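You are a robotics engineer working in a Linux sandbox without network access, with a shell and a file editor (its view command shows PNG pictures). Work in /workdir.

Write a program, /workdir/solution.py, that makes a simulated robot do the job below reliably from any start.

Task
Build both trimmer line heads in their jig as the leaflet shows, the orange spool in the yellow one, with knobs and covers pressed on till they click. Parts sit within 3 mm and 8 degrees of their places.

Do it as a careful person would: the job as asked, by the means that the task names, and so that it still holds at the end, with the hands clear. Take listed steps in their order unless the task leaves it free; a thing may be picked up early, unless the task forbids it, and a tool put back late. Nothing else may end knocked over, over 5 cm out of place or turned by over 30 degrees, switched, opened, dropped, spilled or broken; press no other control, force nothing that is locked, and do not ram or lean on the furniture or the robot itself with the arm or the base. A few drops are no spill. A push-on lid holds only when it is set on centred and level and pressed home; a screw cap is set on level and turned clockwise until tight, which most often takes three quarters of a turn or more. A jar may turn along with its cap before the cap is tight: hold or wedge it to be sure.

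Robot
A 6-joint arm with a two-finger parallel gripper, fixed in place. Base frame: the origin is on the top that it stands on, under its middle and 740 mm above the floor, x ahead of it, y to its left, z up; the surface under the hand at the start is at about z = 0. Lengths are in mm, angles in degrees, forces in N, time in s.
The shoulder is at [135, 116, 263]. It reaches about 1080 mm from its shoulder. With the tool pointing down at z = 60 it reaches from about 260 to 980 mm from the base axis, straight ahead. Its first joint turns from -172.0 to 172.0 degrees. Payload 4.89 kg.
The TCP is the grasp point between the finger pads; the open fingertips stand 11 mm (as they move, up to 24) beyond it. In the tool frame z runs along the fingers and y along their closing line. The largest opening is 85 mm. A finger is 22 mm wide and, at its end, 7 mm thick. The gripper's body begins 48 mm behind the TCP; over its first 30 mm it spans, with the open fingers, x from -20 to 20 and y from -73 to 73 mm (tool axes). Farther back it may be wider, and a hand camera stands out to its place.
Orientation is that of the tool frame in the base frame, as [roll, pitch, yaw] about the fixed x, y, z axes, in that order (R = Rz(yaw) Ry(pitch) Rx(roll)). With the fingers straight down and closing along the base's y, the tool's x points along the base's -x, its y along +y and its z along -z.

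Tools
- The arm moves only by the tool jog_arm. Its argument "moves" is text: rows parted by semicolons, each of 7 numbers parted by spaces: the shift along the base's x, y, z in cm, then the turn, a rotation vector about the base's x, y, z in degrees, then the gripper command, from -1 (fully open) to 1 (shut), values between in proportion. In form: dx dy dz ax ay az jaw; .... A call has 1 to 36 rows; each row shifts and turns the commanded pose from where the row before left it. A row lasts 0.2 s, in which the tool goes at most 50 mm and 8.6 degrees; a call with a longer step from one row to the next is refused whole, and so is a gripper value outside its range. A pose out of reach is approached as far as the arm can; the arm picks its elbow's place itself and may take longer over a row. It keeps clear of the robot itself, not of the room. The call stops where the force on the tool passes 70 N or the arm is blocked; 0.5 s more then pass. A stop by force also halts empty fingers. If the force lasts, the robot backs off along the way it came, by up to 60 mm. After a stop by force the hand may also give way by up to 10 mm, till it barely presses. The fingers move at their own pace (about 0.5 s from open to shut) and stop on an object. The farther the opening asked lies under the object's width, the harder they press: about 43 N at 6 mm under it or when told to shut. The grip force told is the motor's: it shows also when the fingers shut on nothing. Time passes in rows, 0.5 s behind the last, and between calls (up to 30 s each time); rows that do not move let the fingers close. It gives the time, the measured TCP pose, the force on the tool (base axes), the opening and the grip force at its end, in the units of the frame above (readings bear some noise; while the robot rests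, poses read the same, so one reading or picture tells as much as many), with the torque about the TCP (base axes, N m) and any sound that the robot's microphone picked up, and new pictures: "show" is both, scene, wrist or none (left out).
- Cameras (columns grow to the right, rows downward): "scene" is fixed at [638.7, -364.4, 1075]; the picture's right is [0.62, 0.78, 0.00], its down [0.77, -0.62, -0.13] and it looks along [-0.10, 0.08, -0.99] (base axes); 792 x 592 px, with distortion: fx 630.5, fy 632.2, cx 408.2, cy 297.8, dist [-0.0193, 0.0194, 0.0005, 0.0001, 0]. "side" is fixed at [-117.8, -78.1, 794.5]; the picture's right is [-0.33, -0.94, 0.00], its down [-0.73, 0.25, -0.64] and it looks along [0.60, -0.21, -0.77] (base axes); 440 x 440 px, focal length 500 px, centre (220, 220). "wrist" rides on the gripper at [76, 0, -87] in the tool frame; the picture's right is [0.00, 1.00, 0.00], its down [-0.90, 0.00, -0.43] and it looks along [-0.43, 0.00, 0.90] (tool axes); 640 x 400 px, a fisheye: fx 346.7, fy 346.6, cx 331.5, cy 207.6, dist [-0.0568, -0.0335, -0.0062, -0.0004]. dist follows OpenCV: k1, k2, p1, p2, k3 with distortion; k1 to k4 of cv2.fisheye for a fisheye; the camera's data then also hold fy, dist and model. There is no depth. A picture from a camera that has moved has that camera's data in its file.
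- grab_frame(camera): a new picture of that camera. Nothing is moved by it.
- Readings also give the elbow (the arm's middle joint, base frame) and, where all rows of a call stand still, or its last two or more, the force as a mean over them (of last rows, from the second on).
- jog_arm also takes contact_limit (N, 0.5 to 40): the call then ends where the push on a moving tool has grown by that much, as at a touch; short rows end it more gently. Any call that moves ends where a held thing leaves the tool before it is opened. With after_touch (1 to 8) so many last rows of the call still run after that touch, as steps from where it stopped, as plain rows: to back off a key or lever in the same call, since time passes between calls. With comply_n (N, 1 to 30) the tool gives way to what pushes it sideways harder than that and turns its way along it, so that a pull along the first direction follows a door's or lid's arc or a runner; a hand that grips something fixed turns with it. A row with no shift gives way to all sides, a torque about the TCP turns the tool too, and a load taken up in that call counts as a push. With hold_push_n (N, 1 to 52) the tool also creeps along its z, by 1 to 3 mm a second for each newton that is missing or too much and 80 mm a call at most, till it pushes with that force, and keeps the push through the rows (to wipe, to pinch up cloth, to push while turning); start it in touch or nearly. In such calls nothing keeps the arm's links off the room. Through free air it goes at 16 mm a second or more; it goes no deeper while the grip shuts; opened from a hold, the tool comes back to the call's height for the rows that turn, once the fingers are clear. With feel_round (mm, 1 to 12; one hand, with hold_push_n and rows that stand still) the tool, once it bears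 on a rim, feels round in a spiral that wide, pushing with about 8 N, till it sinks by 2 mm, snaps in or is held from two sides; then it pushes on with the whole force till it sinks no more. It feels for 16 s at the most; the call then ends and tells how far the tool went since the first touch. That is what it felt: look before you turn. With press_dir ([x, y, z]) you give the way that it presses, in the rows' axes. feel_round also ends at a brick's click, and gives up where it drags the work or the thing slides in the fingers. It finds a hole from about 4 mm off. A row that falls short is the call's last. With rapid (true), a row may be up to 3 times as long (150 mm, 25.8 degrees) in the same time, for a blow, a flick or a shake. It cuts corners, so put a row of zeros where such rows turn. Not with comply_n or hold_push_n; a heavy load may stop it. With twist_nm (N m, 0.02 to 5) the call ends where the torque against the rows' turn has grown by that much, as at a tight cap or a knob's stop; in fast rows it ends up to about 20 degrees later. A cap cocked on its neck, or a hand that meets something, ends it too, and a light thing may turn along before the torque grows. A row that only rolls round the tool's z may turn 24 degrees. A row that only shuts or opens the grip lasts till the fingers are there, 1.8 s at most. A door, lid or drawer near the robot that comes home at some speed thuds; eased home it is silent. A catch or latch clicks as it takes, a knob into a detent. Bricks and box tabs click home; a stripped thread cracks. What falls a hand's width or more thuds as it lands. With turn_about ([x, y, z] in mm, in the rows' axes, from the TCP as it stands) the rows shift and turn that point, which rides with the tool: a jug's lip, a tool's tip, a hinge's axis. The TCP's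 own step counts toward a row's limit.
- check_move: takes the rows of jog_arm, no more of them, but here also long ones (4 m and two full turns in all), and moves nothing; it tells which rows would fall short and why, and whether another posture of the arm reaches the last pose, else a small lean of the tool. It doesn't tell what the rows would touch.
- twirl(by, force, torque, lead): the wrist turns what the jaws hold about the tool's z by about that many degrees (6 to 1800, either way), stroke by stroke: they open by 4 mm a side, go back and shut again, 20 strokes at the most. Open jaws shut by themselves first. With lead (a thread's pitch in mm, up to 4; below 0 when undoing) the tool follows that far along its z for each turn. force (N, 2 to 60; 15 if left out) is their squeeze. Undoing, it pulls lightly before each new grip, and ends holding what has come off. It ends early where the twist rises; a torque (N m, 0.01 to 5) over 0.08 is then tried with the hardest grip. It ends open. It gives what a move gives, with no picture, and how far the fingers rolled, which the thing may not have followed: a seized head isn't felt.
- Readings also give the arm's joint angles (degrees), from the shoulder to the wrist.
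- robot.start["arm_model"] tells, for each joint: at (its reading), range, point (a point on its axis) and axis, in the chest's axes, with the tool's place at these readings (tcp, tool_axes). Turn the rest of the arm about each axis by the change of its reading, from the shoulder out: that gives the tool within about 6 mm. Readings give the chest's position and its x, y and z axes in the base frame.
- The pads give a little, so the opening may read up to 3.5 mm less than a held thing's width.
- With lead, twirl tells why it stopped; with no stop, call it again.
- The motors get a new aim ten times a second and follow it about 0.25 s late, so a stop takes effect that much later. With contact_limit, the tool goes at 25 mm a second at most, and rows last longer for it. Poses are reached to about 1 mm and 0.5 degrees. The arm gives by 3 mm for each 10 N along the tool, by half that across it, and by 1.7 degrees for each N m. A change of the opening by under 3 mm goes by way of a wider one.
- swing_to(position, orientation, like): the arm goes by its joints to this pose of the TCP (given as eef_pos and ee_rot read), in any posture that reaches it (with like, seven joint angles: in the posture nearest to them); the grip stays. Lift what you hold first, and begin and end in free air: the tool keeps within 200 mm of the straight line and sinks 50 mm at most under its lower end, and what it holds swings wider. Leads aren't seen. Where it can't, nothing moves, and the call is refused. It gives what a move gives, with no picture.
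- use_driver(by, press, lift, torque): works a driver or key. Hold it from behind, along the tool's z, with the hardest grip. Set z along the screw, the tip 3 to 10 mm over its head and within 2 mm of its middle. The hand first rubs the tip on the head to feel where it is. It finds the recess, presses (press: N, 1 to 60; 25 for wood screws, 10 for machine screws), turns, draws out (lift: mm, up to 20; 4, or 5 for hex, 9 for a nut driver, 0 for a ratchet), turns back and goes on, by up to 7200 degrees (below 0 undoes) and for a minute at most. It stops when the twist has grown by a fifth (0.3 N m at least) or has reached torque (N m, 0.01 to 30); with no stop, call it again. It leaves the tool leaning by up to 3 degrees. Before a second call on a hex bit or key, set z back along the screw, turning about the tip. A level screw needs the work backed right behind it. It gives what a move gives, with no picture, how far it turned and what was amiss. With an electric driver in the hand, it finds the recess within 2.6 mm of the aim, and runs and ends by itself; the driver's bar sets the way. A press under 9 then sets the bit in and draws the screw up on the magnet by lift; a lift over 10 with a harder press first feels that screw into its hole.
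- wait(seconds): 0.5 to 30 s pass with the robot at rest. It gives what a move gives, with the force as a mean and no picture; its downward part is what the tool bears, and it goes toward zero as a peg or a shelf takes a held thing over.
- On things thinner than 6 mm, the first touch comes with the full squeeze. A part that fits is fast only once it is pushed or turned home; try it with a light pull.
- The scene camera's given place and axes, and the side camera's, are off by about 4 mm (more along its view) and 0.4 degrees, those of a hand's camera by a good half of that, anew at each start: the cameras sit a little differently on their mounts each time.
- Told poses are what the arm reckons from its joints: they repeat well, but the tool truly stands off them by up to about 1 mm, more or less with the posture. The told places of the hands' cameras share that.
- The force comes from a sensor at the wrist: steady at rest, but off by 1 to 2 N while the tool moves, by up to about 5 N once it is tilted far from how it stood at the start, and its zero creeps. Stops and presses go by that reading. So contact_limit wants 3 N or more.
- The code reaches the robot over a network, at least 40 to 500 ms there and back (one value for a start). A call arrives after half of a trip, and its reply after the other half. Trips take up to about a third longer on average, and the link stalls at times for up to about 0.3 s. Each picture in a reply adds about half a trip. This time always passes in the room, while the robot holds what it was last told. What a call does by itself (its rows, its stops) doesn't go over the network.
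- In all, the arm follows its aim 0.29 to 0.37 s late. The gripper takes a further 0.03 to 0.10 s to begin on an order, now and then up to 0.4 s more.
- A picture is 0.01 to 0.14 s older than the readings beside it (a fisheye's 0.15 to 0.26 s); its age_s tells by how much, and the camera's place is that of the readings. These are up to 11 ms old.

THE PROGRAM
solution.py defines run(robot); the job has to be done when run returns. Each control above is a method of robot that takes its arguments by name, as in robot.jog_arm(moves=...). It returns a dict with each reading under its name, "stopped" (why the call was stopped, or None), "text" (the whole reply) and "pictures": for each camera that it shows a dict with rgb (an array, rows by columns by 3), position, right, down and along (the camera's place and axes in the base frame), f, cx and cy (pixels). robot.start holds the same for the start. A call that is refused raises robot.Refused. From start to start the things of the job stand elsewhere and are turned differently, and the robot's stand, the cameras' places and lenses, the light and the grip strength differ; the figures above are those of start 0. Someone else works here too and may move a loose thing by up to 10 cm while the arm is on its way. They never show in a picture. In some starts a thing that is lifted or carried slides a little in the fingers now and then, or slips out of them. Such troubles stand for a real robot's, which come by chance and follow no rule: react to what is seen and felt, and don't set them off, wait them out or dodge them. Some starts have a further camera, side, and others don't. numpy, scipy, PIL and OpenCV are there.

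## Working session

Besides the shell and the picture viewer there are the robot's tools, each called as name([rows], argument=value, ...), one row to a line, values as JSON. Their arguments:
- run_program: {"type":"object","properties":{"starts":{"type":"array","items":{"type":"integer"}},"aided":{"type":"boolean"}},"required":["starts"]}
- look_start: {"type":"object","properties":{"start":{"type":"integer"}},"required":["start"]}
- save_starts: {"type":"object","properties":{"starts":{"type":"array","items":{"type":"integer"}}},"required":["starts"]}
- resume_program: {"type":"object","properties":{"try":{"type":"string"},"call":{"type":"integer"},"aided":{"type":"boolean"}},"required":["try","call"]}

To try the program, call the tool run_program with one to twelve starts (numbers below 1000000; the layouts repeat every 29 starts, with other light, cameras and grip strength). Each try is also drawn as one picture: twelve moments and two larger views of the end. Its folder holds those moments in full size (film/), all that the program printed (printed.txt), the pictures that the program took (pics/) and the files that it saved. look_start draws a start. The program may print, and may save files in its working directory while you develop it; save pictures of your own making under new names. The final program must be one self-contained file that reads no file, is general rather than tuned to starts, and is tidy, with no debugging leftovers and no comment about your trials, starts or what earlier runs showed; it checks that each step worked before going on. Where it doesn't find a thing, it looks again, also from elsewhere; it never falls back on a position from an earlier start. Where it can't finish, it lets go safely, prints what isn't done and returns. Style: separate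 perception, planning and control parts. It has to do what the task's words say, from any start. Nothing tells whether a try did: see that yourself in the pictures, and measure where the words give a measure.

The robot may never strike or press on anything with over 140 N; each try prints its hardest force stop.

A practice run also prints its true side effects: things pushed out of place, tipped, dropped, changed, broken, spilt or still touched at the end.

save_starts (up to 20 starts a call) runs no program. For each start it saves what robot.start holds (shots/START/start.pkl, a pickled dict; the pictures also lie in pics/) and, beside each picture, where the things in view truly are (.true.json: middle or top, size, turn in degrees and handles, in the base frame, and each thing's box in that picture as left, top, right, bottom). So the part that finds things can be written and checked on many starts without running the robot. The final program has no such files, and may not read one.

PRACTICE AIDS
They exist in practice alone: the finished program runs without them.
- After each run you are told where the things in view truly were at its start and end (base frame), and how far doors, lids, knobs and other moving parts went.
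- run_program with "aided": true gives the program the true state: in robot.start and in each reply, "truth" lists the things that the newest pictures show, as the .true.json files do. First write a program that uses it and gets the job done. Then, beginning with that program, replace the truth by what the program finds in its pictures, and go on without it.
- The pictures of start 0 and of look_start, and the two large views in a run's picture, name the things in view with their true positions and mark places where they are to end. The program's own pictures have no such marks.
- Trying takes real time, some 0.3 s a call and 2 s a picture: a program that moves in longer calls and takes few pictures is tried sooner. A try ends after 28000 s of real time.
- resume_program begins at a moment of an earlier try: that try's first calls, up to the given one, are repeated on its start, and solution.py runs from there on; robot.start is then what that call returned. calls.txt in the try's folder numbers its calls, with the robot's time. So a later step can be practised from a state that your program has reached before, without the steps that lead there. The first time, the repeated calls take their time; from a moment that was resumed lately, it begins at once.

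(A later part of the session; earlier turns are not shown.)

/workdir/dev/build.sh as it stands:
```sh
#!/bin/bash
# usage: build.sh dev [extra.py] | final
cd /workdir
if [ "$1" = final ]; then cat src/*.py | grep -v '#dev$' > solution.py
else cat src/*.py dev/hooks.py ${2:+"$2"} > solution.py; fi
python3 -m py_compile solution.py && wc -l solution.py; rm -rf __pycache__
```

```bash
cd /workdir; cat src/40_job.py
```

```text
@dataclass(eq=False)
class Step:
    """One part of the leaflet's sequence, and where it goes in its housing's frame."""
    kind: Kind
    colour: str
    head: str           # the colour of the head that it belongs to
    x: float
    seat: float         # height of its foot when home
    mouth: float        # height at which its foot first can meet something
    play: float         # how closely it has to be centred
    clicks: bool = False

    def __str__(self):
        return f"{self.colour} {self.kind.name}".strip() + f" of the {self.head} head"


def leaflet_steps():
    heads, spools = ("yellow", "red"), ("orange", "green")
    return ([Step(KINDS["housing"], head, head, 0, 0.0, RING_TOP - PLATE_TOP, 0.25) for head in heads]
            + [Step(KINDS["eyelet"], "", head, x, SILL, RIM, 0.3) for head in heads for x in (SLOT_X, -SLOT_X)]
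            + [Step(KINDS["spring"], "", head, 0, CUP_FLOOR, POST, 0.45) for head in heads]
            + [Step(KINDS["spool"], colour, head, 0, 7.7, POST, 0.4) for head, colour in zip(heads, spools)]
            + [Step(KINDS["knob"], "", head, 0, 33.4, 47.7, 0.35, clicks=True) for head in heads]
            + [Step(KINDS["cover"], head, head, 0, 29.5, 57.7, 0.4, clicks=True) for head in heads])


class Builder:
    """Carries out the steps, checking each by sight and touch."""

    def __init__(self, arm):
        self.arm = arm
        self.scout = Scout(arm)
        self.room = self.scout.room
        self.heads = {colour: self.room.jig @ upright(x, 0, PLATE_TOP) for colour, x in (("yellow", RING_X), ("red", -RING_X))}
        self.grasp = None           # how the held part was taken
        self.first_sight = None     # its pose in the hand, as the camera saw it then
        self.failed = []            # the tool poses of grasps that did not work

    # ---- Taking a part

    def choose_grasp(self, part):
        arm = self.arm
        fresh = (grasp for grasp in plan_grasps(self.room, part, arm.tool) if not any(grasp.is_like(tool) for tool in self.failed))
        unreachable = []
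        for grasp in fresh:
            if not any(grasp.is_like(tool) for tool in unreachable):
                if arm.can_go(self.room, grasp.hover(part), grasp.opening, grasp.tool):
                    note('grasp', part, 'direct' if grasp.direct else (grasp.tool[:3, 3], round(yaw_of(grasp.tool)), round(np.degrees(np.arcsin(grasp.tool[2, 0]))), grasp.release_lean, grasp.rights_it, round(grasp.opening, 1), round(grasp.most - 3, 1)))  #dev
                    return grasp
                note('   unreachable', grasp.direct, grasp.tool[:3, 3], round(yaw_of(grasp.tool)))  #dev
                unreachable.append(grasp.tool)
        part.setbacks += 1
        self.failed.clear()
        if part.astray:
            self.room.loose.remove(part)
            self.scout.miss(part.kind, part.middle)
        raise Trouble(f"the {part} is out of the hand's reach")

    def approach(self, part):
        """Brings the fingers over the part; one that stands is measured on the way. Returns it and its grasp."""
        grasp = self.choose_grasp(part)
        if part.astray:
            self.arm.go(self.room, grasp.hover(part), grasp.opening)
            return part, grasp
        part, above = self.scout.confirm(part, grasp)
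        grasp = self.choose_grasp(part)
        near = self.scout.look_from(grasp.hover(part), grasp.opening)
        note('near', scan(near, part.kind.shape, [part.pose], 2.0)[1], truth_near(self.arm, part.pose))  #dev
        if near.shows(part.hull).mean() > 0.45 and scan(near, part.kind.shape, [part.pose], 2.0)[1] < 0.4:
            self.failed.append(grasp.tool)
            self.scout.forget(part, near)
            raise Trouble(f"the {part} has moved")
        measured = fit([above, near], part.kind.shape, part.pose, ON_TABLE_TWO_VIEWS, widths=(4, 3, 2, 1.5, 1.5))
        grasp.tool, part.pose = measured @ inverse(part.pose) @ grasp.tool, measured
        note('two', part.pose[:3, 3], yaw_of(part.pose))  #dev
        return part, grasp

    def take(self, part):
        """Grips the part and lifts it."""
        arm = self.arm
        part, grasp = self.approach(part)
        arm.settle(grasp.hover(part), 0.6)
        blocked = arm.sink(arm.tool[2, 3] - grasp.tool[2, 3], 5)
        if not blocked:
            arm.set_opening(0)
        self.room.loose.remove(part)
        if blocked or not grasp.least < arm.opening < grasp.most:
            arm.set_opening(grasp.opening)
            arm.rise(40)
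            self.failed.append(grasp.tool)
            self.scout.miss(part.kind, part.middle)
            raise Trouble(f"the fingers did not get hold of the {part}")
        self.grasp, arm.load_width = grasp, arm.opening
        arm.load = Part(part.kind, part.colour, inverse(arm.tool) @ part.pose)
        if grasp.direct:
            self.measure_load()
        arm.rise(12)

    def measure_load(self):
        """Finds how a part that was taken from straight above sits between the fingers."""
        load = self.arm.load
        load.pose[1, 3] = 0.0
        view = self.arm.look()
        self.first_sight, _ = held_pose(view, load)
        note('held', load.pose[:3, 3], '->', self.first_sight[:3, 3], yaw_of(self.first_sight))  #dev
        if load.kind.name in ("eyelet", "spring"):      # little of them shows between the fingers
            load.pose[0, 3] += np.clip(self.first_sight[0, 3] - load.pose[0, 3], -0.6, 0.6) / 2
        else:
            load.pose = self.first_sight
        if load.kind.name == "eyelet":                  # the pads square it up
            load.pose = load.pose @ pose(turn=(0, 0, wrap(yaw_of(load.pose), 90)))
        self.report_load(view)  #dev

    def report_load(self, view):  #dev
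        load = self.arm.load; frame = view.tool @ load.pose  #dev
        note('load', load, yaw_of(load.pose), 'expected at', apply(frame, (0, 0, load.kind.height / 2)), truth_near(self.arm, frame, 8, load.kind.name))  #dev
  #dev
    def has_slid(self, view):
        """Whether the held part no longer sits in the hand as it did when it was gripped."""
        self.report_load(view)  #dev
        found, score = held_pose(view, self.arm.load)
        slide, turn = length(found[:3, 3] - self.first_sight[:3, 3]), length(turn_between(self.first_sight, found))
        note('flat', found[:3, 3] - self.first_sight[:3, 3], turn, score)  #dev
        return slide > 1.0 or turn > 1.0 or score < 0.3

    def set_down(self):
        """Puts the held part on a free place of the table, upright if the grasp allows it."""
        arm, room, load = self.arm, self.room, self.arm.load
        tools = plan_set_down(room, load, self.grasp.release_lean, arm.tool, arm.opening, table_test(arm.overview()))
        tool = next((tool for tool in tools if arm.can_go(room, shifted(tool, 15 * UP), arm.opening, tool)), None)
        if tool is None:
            raise Trouble(f"there is no free place for the {load}")
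        arm.go(room, shifted(tool, 15 * UP))
        arm.sink(min(27, lowest_point(arm.tool, arm.opening) - 1.2), 4)
        place, yaw = apply(arm.tool, load.middle), yaw_of(arm.tool @ load.pose)
        arm.let_go()
        arm.rise(load.kind.height)
        note('SETDOWN', place, truth_near(arm, pose(place), 40, load.kind.name))  #dev
        if self.grasp.rights_it:
            room.loose.append(Part(load.kind, load.colour, upright(*place[:2], yaw=yaw), 1.0, 0.5))
        else:
            self.scout.miss(load.kind, place)

    # ---- Putting a part in

    def seat_pose(self, step):
        return self.heads[step.head] @ upright(step.x, 0, step.seat)

    def tool_over(self, step, height, near):
        """The tool pose, turned about like near, that holds the part upright over its seat at that height."""
        seat, load = shifted(self.seat_pose(step), (height - step.seat) * UP), self.arm.load
        turn = yaw_of(near @ load.pose) - yaw_of(seat)
        turn -= wrap(turn, 180) if step.kind.keyed else 0
        return seat @ pose(turn=(0, 0, turn)) @ inverse(load.pose)

    def check_seat(self, step, view):
        """Measures where the ring or the housing is that the held part goes into."""
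        blockers = [(step.kind.shape, view.tool @ self.arm.load.pose)]
        blockers += [(part.kind.shape, part.pose) for part in self.room.placed if part.kind.name != "housing"]
        head = self.heads[step.head]
        shape, frame = (RING, shifted(head, -PLATE_TOP * UP)) if step.kind.name == "housing" else (HOUSING, head)
        found = fit([view], shape, frame, (0.4, 0.4, 0.01, 0.01, 0.01, 0.5), blockers=blockers)
        note('target', found[:3, 3] - frame[:3, 3], yaw_of(inverse(frame) @ found), likeness(view, shape, found, blockers=blockers, tinted=False)[0])  #dev
        if likeness(view, shape, found, blockers=blockers, tinted=False)[0] > 0.3:
            self.heads[step.head] = found @ inverse(frame) @ head

    def is_home(self, step, pushed):
        """Whether the held part has got home: by the click, by the depth, and by sight where that may deceive."""
        arm, seat, shape = self.arm, self.seat_pose(step), step.kind.shape
        frame = arm.tool @ arm.load.pose
        note('INSERT', step, 'short', frame[2, 3] - seat[2, 3], 'off', frame[:2, 3] - seat[:2, 3], arm.sounds, truth_near(arm, seat, 8, step.kind.name))  #dev
        if step.clicks:
            return "snap" in arm.sounds
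        if step.kind.name == "housing":             # it may wedge askew
            frame = fit([arm.look()], shape, frame, ANY_WAY, widths=(6, 4, 3, 2, 1.5, 1.5))
            note('   seen', frame[2, 3] - seat[2, 3], tilt_of(frame))  #dev
            return frame[2, 3] - seat[2, 3] < 0.6 and tilt_of(frame) < 1.0
        if pushed:                                  # it may have slid up in the fingers
            frame = fit([arm.look()], shape, frame, (0.03, 0.03, 4, 0.01, 0.01, 0.01), widths=(6, 4, 3, 2, 1.5))
            note('   seen', frame[2, 3] - seat[2, 3])  #dev
        return frame[2, 3] - seat[2, 3] < 1.2

    def lower(self, step, feel):
        """Lowers the held part into its seat, by feel if need be. Returns whether it got home."""
        def height():
            return (arm.tool @ arm.load.pose)[2, 3] - self.heads[step.head][2, 3]

        arm = self.arm
        arm.sounds.clear()
        arm.sink(height() - step.seat + 2, 7)
        for pushes in range(3):
            if self.is_home(step, pushes > 0):
                return True
            if step.clicks and pushes != 1:
                arm.push(11)
            elif feel and pushes == 0 and height() > step.mouth - 2.5:
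                arm.push(9, feel_round=2.5)
            else:
                arm.jiggle(7)
        return self.is_home(step, True)

    def put_in(self, step, wary):
        """Carries the held part to its seat, lets go of it there and returns its pose.

        If wary, a part that has slid in the fingers is not put in.
        """
        arm, room, kind = self.arm, self.room, step.kind
        seat = self.seat_pose(step)
        yaws = np.array([0, 180]) + (yaw_of(arm.tool) - yaw_of(arm.tool @ arm.load.pose)) * kind.keyed
        tools = np.array([self.tool_over(step, step.mouth + 10, hand_pose(seat[:3, 3], yaw_of(seat) + yaw)) for yaw in yaws])
        arm.go(room, tools[np.argmin(travel_cost(arm.tool, tools) + 100 * ~arm_posture(tools)[0])])
        for attempt in range(3):
            view = arm.look()
            if self.has_slid(view) and wary:
                raise Trouble(f"the {arm.load} does not sit in the fingers as it did")
            self.check_seat(step, view)
            arm.settle(self.tool_over(step, step.mouth + 3, arm.tool), step.play, arm.load.pose[:3, 3])
            if self.lower(step, feel=attempt > 0):
                break
            arm.travel(straight(arm.tool, self.tool_over(step, step.mouth + 8, arm.tool), 8))
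        else:
            self.scout.hunt = ["jig", "table"]
            raise Trouble("it does not go into its seat")
        seat = self.seat_pose(step)
        turn = wrap(yaw_of(arm.tool @ arm.load.pose) - yaw_of(seat), 180) * kind.keyed
        arm.let_go()
        arm.rise(kind.height - kind.grip_height + 6)
        view, blockers = arm.look(), [(other.kind.shape, other.pose) for other in room.placed]
        found = fit([view], kind.shape, seat @ pose(turn=(0, 0, turn)), blockers=blockers)
        note('PLACED', step, (inverse(seat) @ found)[:3, 3], yaw_of(inverse(seat) @ found), likeness(view, kind.shape, found, blockers=blockers, tinted=False), arm.sounds, truth_near(arm, seat, 8, kind.name))  #dev
        if not step.clicks and (apart(found, seat) > 2.5 or likeness(view, kind.shape, found, blockers=blockers, tinted=False)[0] < 0.33):
            self.scout.miss(kind, seat[:3, 3])
            raise Trouble("it is not to be seen in its seat")
        return found

    def has_fallen_home(self, step, part):
        """Whether a part that was lost lies in its seat just as if it had been put there."""
        miss = part.middle - apply(self.seat_pose(step), step.kind.height / 2 * UP)
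        height, tilt = (0.8, 1.2) if step.kind.name == "housing" else (2.0, 6.0)
        return not step.clicks and length(miss[:2]) < 2.0 and miss[2] < height and part.tilt < tilt

    # ---- A whole step

    def try_step(self, step, wary):
        """One try at getting a part into its seat. Returns its pose there, or None if it first has to be set down."""
        if self.arm.load:
            self.set_down()
        if self.scout.overlook is None:
            self.scout.look_at_jig()
            note('overlook', [round(likeness(self.scout.overlook, p.kind.shape, p.pose, blockers=[(o.kind.shape, o.pose) for o in self.room.placed if o is not p], tinted=False)[0].item(), 2) for p in self.room.placed])  #dev
        part = self.scout.locate(step.kind, step.colour, self.seat_pose(step))
        if self.has_fallen_home(step, part):
            note('HOME already')  #dev
            self.room.loose.remove(part)
            return self.seat_pose(step)
        self.take(part)
        return self.put_in(step, wary) if self.grasp.direct else None

    def recover(self, step):
        """After a try that failed: takes the hand clear of anything that it has met or lost."""
        arm = self.arm
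        lost = arm.has_lost_load
        if lost:
            self.scout.miss(step.kind, *np.linspace(self.grasp.tool[:3, 3], arm.tool[:3, 3], 4))
            arm.let_go()
        if lost or arm.reading["stopped"]:
            with contextlib.suppress(Trouble):
                arm.rise(40)

    def carry_out(self, step):
        self.failed.clear()
        for attempt in range(24):
            note('=====', step)  #dev
            try:
                frame = self.try_step(step, wary=attempt % 3 != 2)
            except Trouble as trouble:
                note('TROUBLE', trouble)  #dev
                print(f"Trying again with the {step}: {trouble}.")
                self.recover(step)
                continue
            if frame is not None:
                self.room.placed.append(Part(step.kind, step.colour, frame))
                self.heads[step.head] = frame if step.kind.name == "housing" else self.heads[step.head]
                self.scout.overlook, self.scout.strays = None, []
                return
        raise Impasse(f"the {step} took too many tries")

    def withdraw(self):
        """Puts down what is still held, and takes the hand clear."""
        arm = self.arm
        with contextlib.suppress(Trouble):
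            if arm.load:
                self.set_down()
        with contextlib.suppress(Trouble):
            if arm.load:                    # there was no free place, so it stays where it is
                arm.sink(lowest_point(arm.tool, arm.opening) - 1.2, 4)
                arm.let_go()
        with contextlib.suppress(Trouble):
            self.scout.look_at_jig()


def run(robot):
    steps, builder = leaflet_steps(), None
    try:
        builder = Builder(Arm(robot))
        while steps:
            builder.carry_out(steps[0])
            steps.pop(0)
    except (Trouble, Impasse) as trouble:
        print(f"Stopped: {trouble}.")
    if builder:
        builder.withdraw()
    print(f"Not done: {'; '.join(map(str, steps))}." if steps else "Both heads are built.")
```

```bash
cd /workdir; sed -n 486,650p runs/047_start2040/log.txt | cut -c1-200
```

```text
===== green spool of the red head
   > 366.90 [481.7, -128.7, 91.1] [179.4, 0.2, 135.0] F [-0.1, 0.0, -0.4] o 27.60 0.00   
   > 370.20 [530.2, -177.3, 184.2] [-179.9, 0.0, -135.1] F [-0.1, 0.4, -0.2] o 85.30 0.20   
   > 371.00 [530.2, -177.1, 184.3] [-179.9, 0.0, -135.2] F [-0.05, 0.3, -0.35] o 85.30 0.10   {'pic': 72}
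overlook [0.68, 0.67, 0.71, 0.62, 0.72, 0.73, 0.0, 0.53, 0.78]
   > 373.40 [303.6, -63.2, 185.1] [-179.7, -14.9, -179.9] F [-0.5, 0.1, 0.1] o 85.30 0.00   
   > 374.30 [304.0, -63.5, 185.4] [-179.8, -15.1, -179.7] F [0.2, -0.06, 0.23] o 85.30 0.00   {'pic': 73}
  stock knob [ 281.52 -111.55   12.  ] False 0.88 0.86 []
   > 379.60 [642.6, -402.8, 184.9] [179.8, -14.9, -90.2] F [0.0, 0.1, -0.3] o 85.30 0.10   
   > 380.50 [642.5, -402.5, 185.3] [180.0, -15.0, -90.3] F [0.42, -0.06, -0.51] o 85.30 0.00   {'pic': 74}
  stock green spool [ 524.27 -524.4    20.  ] False 0.76 0.93 []
   direct gaps [  85.   85.   85.   85.   85.   85.   85.   85.   85.   85.   85.   85.   85.   85.   85.   85.   85.   85.   85.   85. -100.   85.   85.   85.]
grasp green spool direct
   > 383.60 [563.7, -485.2, 94.7] [179.9, -12.1, -135.2] F [-0.1, 0.2, 0.4] o 33.30 0.10   
   > 384.50 [563.9, -484.8, 94.7] [179.9, -12.2, -135.1] F [0.13, 0.41, 0.33] o 33.30 0.10   {'pic': 75}
above green spool (array([ 523.94, -524.49,    0.  ]), np.float64(-0.9912484638959166), 0.8129006821855587) []
  stock green spool [ 523.95 -524.51   20.  ] False 0.81 0.57 []
  stock green spool [ 523.94 -524.49   20.  ] False 0.81 0.57 []
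   direct gaps [  85.   85.   85.   85.   85.   85.   85.   85.   85.   85.   85.   85.   85.   85.   85.   85.   85.   85.   85.   85. -100.   85.   85.   85.]
grasp green spool direct
   > 386.20 [523.9, -524.5, 72.0] [-180.0, 0.1, -136.1] F [0.5, -0.4, 0.6] o 33.30 0.10   
   > 387.00 [524.1, -524.1, 71.6] [180.0, 0.0, -136.0] F [0.34, -0.01, 0.34] o 33.30 0.00   {'pic': 76}
near 0.75 []
two [ 524.03 -524.36    0.82] 0.71
settle 0 [ 0.07  0.26 -1.54] [ 0.   -0.    1.71]
   > 388.40 [524.0, -524.5, 73.5] [180.0, 0.0, -134.4] F [0.0, 0.0, 0.6] o 33.30 0.00   
settle 1 [-0.03 -0.14  0.36] [ 0.   -0.    0.11]
   > 390.90 [523.9, -524.3, 48.1] [180.0, 0.0, -134.4] F [-0.2, 0.1, 0.5] o 33.30 0.10 {'contact_limit': 5}  
   > 392.00 [523.9, -524.3, 48.3] [180.0, 0.0, -134.4] F [-0.03, 0.2, 1.05] o 19.50 31.60   
   > 392.80 [523.9, -524.3, 48.3] [180.0, 0.0, -134.4] F [0.01, 0.27, 0.85] o 19.50 31.20   {'pic': 77}
held [-0.04  0.   47.48] -> [-0.01 -0.03 47.48] -135.11
load green spool -135.11 expected at [ 523.93 -524.31   20.82] []
   > 393.80 [524.0, -524.1, 59.9] [180.0, 0.0, -134.4] F [0.0, 0.7, -0.8] o 19.50 31.70   
   > 397.60 [577.1, -232.0, 115.3] [-179.7, 0.7, 137.2] F [0.2, -0.2, -0.3] o 0.00 23.90  stopped in row 16: the held thing left the tool; the commanded pose is now the measured one 
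TROUBLE the green spool has slipped out
   > 398.70 [577.0, -232.0, 114.9] [-179.7, 0.6, 137.2] F [0.23, 0.15, -0.29] o 28.10 0.10   
   > 400.10 [577.4, -231.9, 154.3] [-179.7, 0.7, 137.2] F [0.6, 0.4, -0.1] o 28.10 0.10   
===== green spool of the red head
   > 403.20 [530.5, -176.5, 185.0] [-179.6, -0.3, -135.2] F [0.4, -0.3, 0.4] o 85.30 0.10   
   > 404.10 [530.5, -176.6, 184.8] [-179.6, -0.2, -135.4] F [0.19, -0.38, 0.35] o 85.30 0.10   {'pic': 78}
  stray [ 570.06 -337.91   23.  ] 38.28 False False
   > 406.40 [642.9, -318.5, 115.3] [179.7, 0.2, -105.3] F [0.0, 0.6, 0.2] o 85.30 0.00   
   > 407.30 [642.8, -318.4, 115.2] [179.9, 0.2, -105.4] F [0.14, 0.52, 0.1] o 85.30 0.00   {'pic': 79}
   > 409.20 [497.7, -317.6, 115.9] [-180.0, -0.1, -75.5] F [0.3, 0.0, -0.5] o 85.30 0.10   
   > 410.10 [497.8, -317.6, 115.9] [179.9, 0.0, -75.6] F [0.32, 0.25, -0.32] o 85.30 0.00   {'pic': 80}
   > 412.10 [526.1, -251.4, 92.8] [180.0, -24.1, -105.4] F [0.7, -0.3, -0.7] o 85.30 0.10   
   > 412.90 [526.1, -251.6, 93.0] [180.0, -24.1, -105.3] F [0.57, -0.2, -0.76] o 85.30 0.00   {'pic': 81}
lying (array([ 572.4 , -342.13,   26.17]), np.float64(14.506353948353134), np.float64(0.6141897812562415), np.float64(2.958628377263489))
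standing green spool 0.67
FOUND green spool (True, array([ 572.4, -342.1,   26.2]), 15) []
  stock green spool [ 572.4  -342.13   26.17] True 0.61 0.00 []
   cost 11.37
grasp green spool (array([ 572.35, -342.75,   28.08]), -95, 0, np.int64(13), np.True_, np.float64(72.0), np.float64(59.0))
   > 435.60 [572.4, -342.8, 75.9] [179.7, 0.2, -95.2] F [0.1, 0.0, 0.8] o 72.30 0.10   
settle 0 [ 0.05 -0.05 -0.16] [-0.23 -0.28 -0.14]
   > 439.40 [572.5, -342.9, 27.9] [179.7, 0.1, -95.2] F [-0.2, 0.0, 0.2] o 72.30 0.10 {'contact_limit': 5}  
   > 441.10 [572.4, -342.9, 28.2] [179.7, 0.2, -95.2] F [0.1, -0.14, 0.54] o 56.70 31.30   
   > 442.10 [572.3, -342.6, 40.2] [179.7, 0.1, -95.2] F [-0.1, 0.2, -0.5] o 56.70 31.40   
===== green spool of the red head
   > 445.10 [514.3, -364.9, 48.0] [-179.8, -13.1, -95.3] F [0.1, -0.4, 20.6] o 0.00 0.00   
TROUBLE the green spool has slipped out
   > 447.60 [514.3, -365.0, 48.0] [-179.8, -13.0, -95.2] F [0.55, 0.16, -0.55] o 64.50 0.10   
   > 449.10 [513.5, -363.6, 77.5] [-179.8, -13.0, -95.2] F [0.5, 0.2, -0.8] o 64.50 0.20   
   > 449.90 [513.8, -364.8, 88.0] [-179.8, -13.0, -95.2] F [0.5, -0.1, -0.6] o 64.50 0.00   
===== green spool of the red head
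   > 451.90 [530.4, -176.8, 184.5] [-179.6, -0.3, -135.5] F [-0.3, -0.2, 0.5] o 85.30 0.00   
   > 452.80 [530.4, -177.2, 184.3] [-179.8, -0.2, -135.4] F [-0.2, -0.22, 0.12] o 85.30 0.10   {'pic': 82}
   > 455.40 [473.2, -459.8, 185.1] [179.5, 10.2, -179.8] F [0.1, 0.6, 0.3] o 85.30 0.10   
   > 456.20 [473.3, -459.6, 185.2] [179.7, 10.2, -179.7] F [0.37, 0.7, 0.42] o 85.30 0.00   {'pic': 83}
  stray [ 508.34 -349.02   23.  ] 38.25 False False
   > 459.10 [574.7, -385.9, 116.3] [-179.8, -0.5, -149.8] F [0.0, 0.0, 0.1] o 85.30 0.00   
   > 460.00 [574.4, -386.1, 116.4] [-179.8, -0.3, -149.9] F [0.02, -0.16, 0.55] o 85.30 0.00   {'pic': 84}
   > 461.80 [470.9, -283.5, 115.4] [-179.6, 0.0, -120.0] F [0.0, 0.0, 0.1] o 85.30 0.00   
   > 462.70 [471.2, -283.8, 115.3] [-179.8, 0.0, -120.1] F [-0.06, 0.07, 0.09] o 85.30 0.10   {'pic': 85}
   > 464.50 [513.4, -264.6, 88.0] [179.5, -35.9, -119.8] F [0.3, -0.5, -0.7] o 85.30 0.00   
   > 465.40 [512.9, -264.7, 87.8] [179.5, -35.9, -119.8] F [0.51, -0.63, -0.62] o 85.30 0.10   {'pic': 86}
lying (array([ 511.74, -345.66,   20.25]), np.float64(0.28424582931272474), np.float64(0.5937082248425267), np.float64(2.8530089937239307))
standing green spool 2.81
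FOUND green spool (False, array([ 511.8, -345.4,   20. ]), 0) []
  stock green spool [ 511.77 -345.42   20.  ] False 0.72 0.63 []
   direct gaps [  38.   41.   45.   50.   46.   42.   39.   37.   35.   34.   34.   36.   38.   41.   45.   50.   46.   42.   39.   37. -100. -100.   34.   36.]
grasp green spool direct
   > 479.20 [512.8, -264.6, 93.1] [179.5, -35.9, -119.8] F [-0.1, -0.4, -0.8] o 85.30 0.10   
   > 480.70 [552.8, -307.0, 93.5] [-179.6, -12.0, -136.8] F [0.4, 0.4, 0.2] o 32.80 0.10   
   > 481.70 [552.7, -307.1, 93.6] [-179.6, -12.0, -136.6] F [-0.06, 0.1, 0.36] o 32.80 0.00   {'pic': 87}
above green spool (array([ 511.72, -345.67,   -0.  ]), np.float64(-1.326275095296817), 0.7595591427980805) []
  stock green spool [ 511.72 -345.67   20.  ] False 0.76 0.57 []
   direct gaps [  38.   42.   46.   51.   47.   42.   39.   37.   35.   34.   34.   36.   38.   42.   46.   51.   47.   42.   39.   37. -100. -100.   34.   36.]
grasp green spool direct
   > 483.40 [512.0, -345.3, 72.2] [179.9, 0.1, -136.4] F [-0.2, 0.3, 0.7] o 32.80 0.10   
   > 484.20 [512.1, -345.3, 72.1] [179.9, 0.0, -136.4] F [-0.25, 0.08, 0.49] o 32.80 0.10   {'pic': 88}
near 0.74 []
two [ 511.8  -345.55    0.51] -3.64
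settle 0 [ 0.3   0.25 -0.73] [-0.07 -0.07 -2.24]
   > 485.60 [511.6, -346.0, 73.0] [179.9, 0.0, -138.5] F [0.0, -0.2, 0.3] o 32.80 0.00   
settle 1 [-0.2  -0.45  0.17] [-0.08 -0.07 -0.14]
   > 488.10 [511.6, -345.9, 47.5] [179.9, 0.0, -138.5] F [-0.1, 0.4, 0.5] o 32.80 0.00 {'contact_limit': 5}  
   > 489.10 [511.6, -345.9, 47.7] [179.9, 0.0, -138.5] F [-0.09, 0.57, 0.82] o 19.50 32.00   
   > 490.00 [511.6, -345.9, 47.7] [179.9, 0.0, -138.5] F [0.1, 0.65, 0.88] o 19.50 31.90   {'pic': 89}
held [-0.38  0.   47.19] -> [-0.38 -0.03 47.19] -134.86
load green spool -134.86 expected at [ 511.85 -345.61   20.51] []
   > 491.00 [511.4, -345.7, 59.8] [179.9, 0.0, -138.5] F [0.3, -0.1, -0.9] o 19.50 31.60   
   > 493.50 [545.7, -282.2, 114.4] [179.9, -0.1, 176.3] F [0.2, 0.6, -0.2] o 0.00 25.80  stopped in row 10: the held thing left the tool; the commanded pose is now the measured one 
TROUBLE the green spool has slipped out
   > 494.60 [545.5, -282.4, 114.4] [179.9, -0.1, 176.4] F [0.09, 0.48, 0.34] o 28.10 0.10   
   > 496.10 [545.2, -282.4, 153.9] [179.9, -0.1, 176.4] F [0.0, 0.1, -0.9] o 28.10 0.10   
===== green spool of the red head
   > 498.10 [531.2, -177.5, 184.7] [-179.5, -0.1, -135.2] F [0.3, 0.1, 0.1] o 85.30 0.10   
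   > 499.00 [531.1, -177.7, 184.5] [-179.6, -0.1, -135.3] F [-0.07, 0.12, 0.2] o 85.30 0.10   {'pic': 90}
   > 501.40 [530.0, -402.6, 184.6] [179.8, 10.2, -90.0] F [-0.3, 0.3, 0.5] o 85.30 0.00   
   > 502.20 [530.1, -402.3, 184.7] [179.7, 10.0, -90.1] F [-0.09, 0.38, 0.53] o 85.30 0.00   {'pic': 91}
  stray [ 522.22 -331.3    23.  ] 37.01 False False
   > 505.20 [559.6, -265.8, 115.8] [-179.9, 0.1, -59.9] F [-0.4, -0.5, 0.3] o 85.30 0.10   
   > 506.10 [559.6, -265.9, 115.8] [-179.8, 0.3, -59.9] F [-0.21, -0.32, 0.51] o 85.30 0.10   {'pic': 92}
   > 507.90 [521.8, -314.4, 133.3] [179.7, 11.9, -90.3] F [-0.4, 0.4, 0.3] o 85.30 0.10   
   > 508.70 [521.9, -314.3, 133.2] [179.7, 11.9, -90.1] F [-0.36, 0.48, 0.39] o 85.30 0.10   {'pic': 93}
   > 510.60 [484.9, -265.0, 116.5] [-179.6, -0.1, -120.1] F [0.2, -0.4, 0.8] o 85.30 0.00   
   > 511.40 [485.0, -265.0, 116.3] [-179.7, 0.0, -119.9] F [0.38, -0.54, 0.38] o 85.30 0.10   {'pic': 94}
lying (array([ 524.34, -325.51,   20.1 ]), np.float64(0.5463686548810409), np.float64(0.6256916015560509), np.float64(3.216520240546675))
standing green spool 3.20
FOUND green spool (False, array([ 524.2, -325.6,   20. ]), 0) []
  stock green spool [ 524.21 -325.64   20.  ] False 0.75 0.63 []
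   direct gaps [  17.   20.   24.   29.   25.   21.   18.   16.   15.   16.   15.   16.   17.   20.   24.   29.   25.   21.   18.   16.   15. -100.   15.   16.]
grasp green spool direct
   > 526.20 [564.5, -286.5, 93.8] [179.9, -12.0, -136.0] F [0.1, 0.1, -0.1] o 33.30 0.10   
   > 527.10 [564.5, -286.8, 94.0] [-180.0, -11.9, -136.0] F [-0.15, -0.09, 0.01] o 33.30 0.00   {'pic': 95}
above green spool (array([ 524.3, -325.8,    0. ]), np.float64(-1.1152985665998172), 0.7513127243636885) []
  stock green spool [ 524.3 -325.8   20. ] False 0.75 0.57 []
   direct gaps [  17.   20.   24.   29.   25.   21.   18.   16.   15.   16.   15.   16.   17.   20.   24.   29.   25.   21.   18.   16.   15. -100.   15.   16.]
grasp green spool direct
   > 528.70 [524.6, -325.5, 72.5] [-179.9, -0.1, -136.1] F [-0.4, 0.1, 0.8] o 33.30 0.00   
   > 529.50 [524.5, -325.3, 72.1] [-179.9, -0.2, -136.1] F [-0.11, 0.13, 0.55] o 33.30 0.00   {'pic': 96}
near 0.77 []
two [ 524.49 -325.78    0.52] -4.70
settle 0 [ 0.01  0.48 -0.74] [ 0.21 -0.08 -3.6 ]
   > 530.90 [524.8, -326.6, 73.0] [179.9, 0.3, -139.7] F [0.1, 0.0, 0.4] o 33.30 0.10   
settle 1 [ 0.31 -0.82  0.16] [-0.27  0.16  0.  ]
   > 532.20 [524.4, -325.0, 72.9] [-179.9, -0.1, -139.7] F [-0.2, 0.2, 0.5] o 33.30 0.20   
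settle 2 [-0.09  0.78  0.06] [ 0.14 -0.01  0.  ]
   > 533.50 [523.9, -326.2, 72.3] [-179.9, -0.1, -139.7] F [0.1, 0.3, 0.4] o 33.30 0.10   
settle 3 [-0.59 -0.42 -0.54] [ 0.14 -0.01  0.  ]
   > 535.90 [524.1, -326.2, 47.8] [-179.9, -0.1, -139.7] F [0.2, 0.1, 1.2] o 33.30 0.10 {'contact_limit': 5}  
   > 537.00 [524.1, -326.2, 47.8] [179.7, -0.4, -139.7] F [-0.04, -0.18, 1.15] o 20.00 31.50   
   > 537.80 [524.2, -326.2, 47.8] [179.7, -0.4, -139.7] F [-0.32, -0.18, 1.1] o 20.00 32.10   {'pic': 97}
held [-0.9   0.   47.27] -> [-0.75 -0.15 47.27] -135.01
load green spool -135.01 expected at [ 524.46 -325.85   20.52] []
   > 538.80 [524.0, -326.1, 60.0] [179.7, -0.4, -139.7] F [0.4, 0.1, -0.4] o 20.00 32.20   
   > 542.50 [578.1, -224.3, 95.6] [179.7, -0.2, 135.0] F [0.2, 0.1, 0.5] o 20.00 31.90   
   > 543.40 [578.1, -224.5, 95.7] [179.7, -0.2, 135.1] F [0.05, 0.35, 0.27] o 20.00 31.40   {'pic': 98}
load green spool -135.01 expected at [ 578.54 -224.8    68.43] []
flat [0.   0.02 0.  ] 0.00 0.58
target [ 0.3  -0.03 -0.  ] -0.26 0.54
settle 0 [-0.13 -0.13  7.33] [ 0.14  0.14 -0.  ]
   > 544.70 [578.4, -224.6, 88.5] [179.7, -0.2, 135.0] F [-0.1, 0.2, -0.1] o 20.00 31.80   
settle 1 [ 0.17 -0.23  0.13] [0.14 0.14 0.1 ]
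   > 547.30 [578.5, -224.3, 65.9] [179.7, -0.2, 135.1] F [0.1, 0.2, 0.7] o 20.00 31.70 {'contact_limit': 7} stopped in row 9: the force on the tool changed by as much as was asked; the commanded pose 
INSERT green spool of the red head short 0.63 off [0.27 0.07] [] []
   > 548.40 [578.5, -224.3, 65.8] [179.7, -0.2, 135.1] F [0.12, 0.26, 0.56] o 27.60 0.10   
   > 549.50 [578.2, -224.1, 87.7] [179.7, -0.2, 135.0] F [0.1, -0.2, -0.6] o 27.60 0.00   
   > 550.30 [578.3, -224.2, 88.0] [179.7, -0.2, 135.1] F [-0.12, -0.19, -0.39] o 27.60 0.10   {'pic': 99}
PLACED green spool of the red head [-0.25 -0.08 -0.  ] 1.08 [0.65] [] []
===== knob of the yellow head
   > 551.30 [578.2, -224.3, 91.2] [179.7, -0.2, 135.0] F [-0.1, 0.4, -0.4] o 27.60 0.10   
   > 554.50 [530.3, -175.8, 184.6] [-179.7, 0.1, -135.1] F [0.1, 0.2, 0.3] o 84.80 0.00   
   > 555.30 [530.2, -176.0, 184.4] [-179.7, 0.0, -135.2] F [0.28, -0.17, 0.0] o 84.80 0.10   {'pic': 100}
```

```bash
cd /workdir; dev/build.sh final; python3 dev/lint.py; grep -nE '#dev|truth|_pickle|trace\(|note\(|open\(' solution.py; cp solution.py dev/final_048.py
```

```text
1870 solution.py
unused def run
1264:    def note(self, view):
1487:        self.search.note(view)
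```

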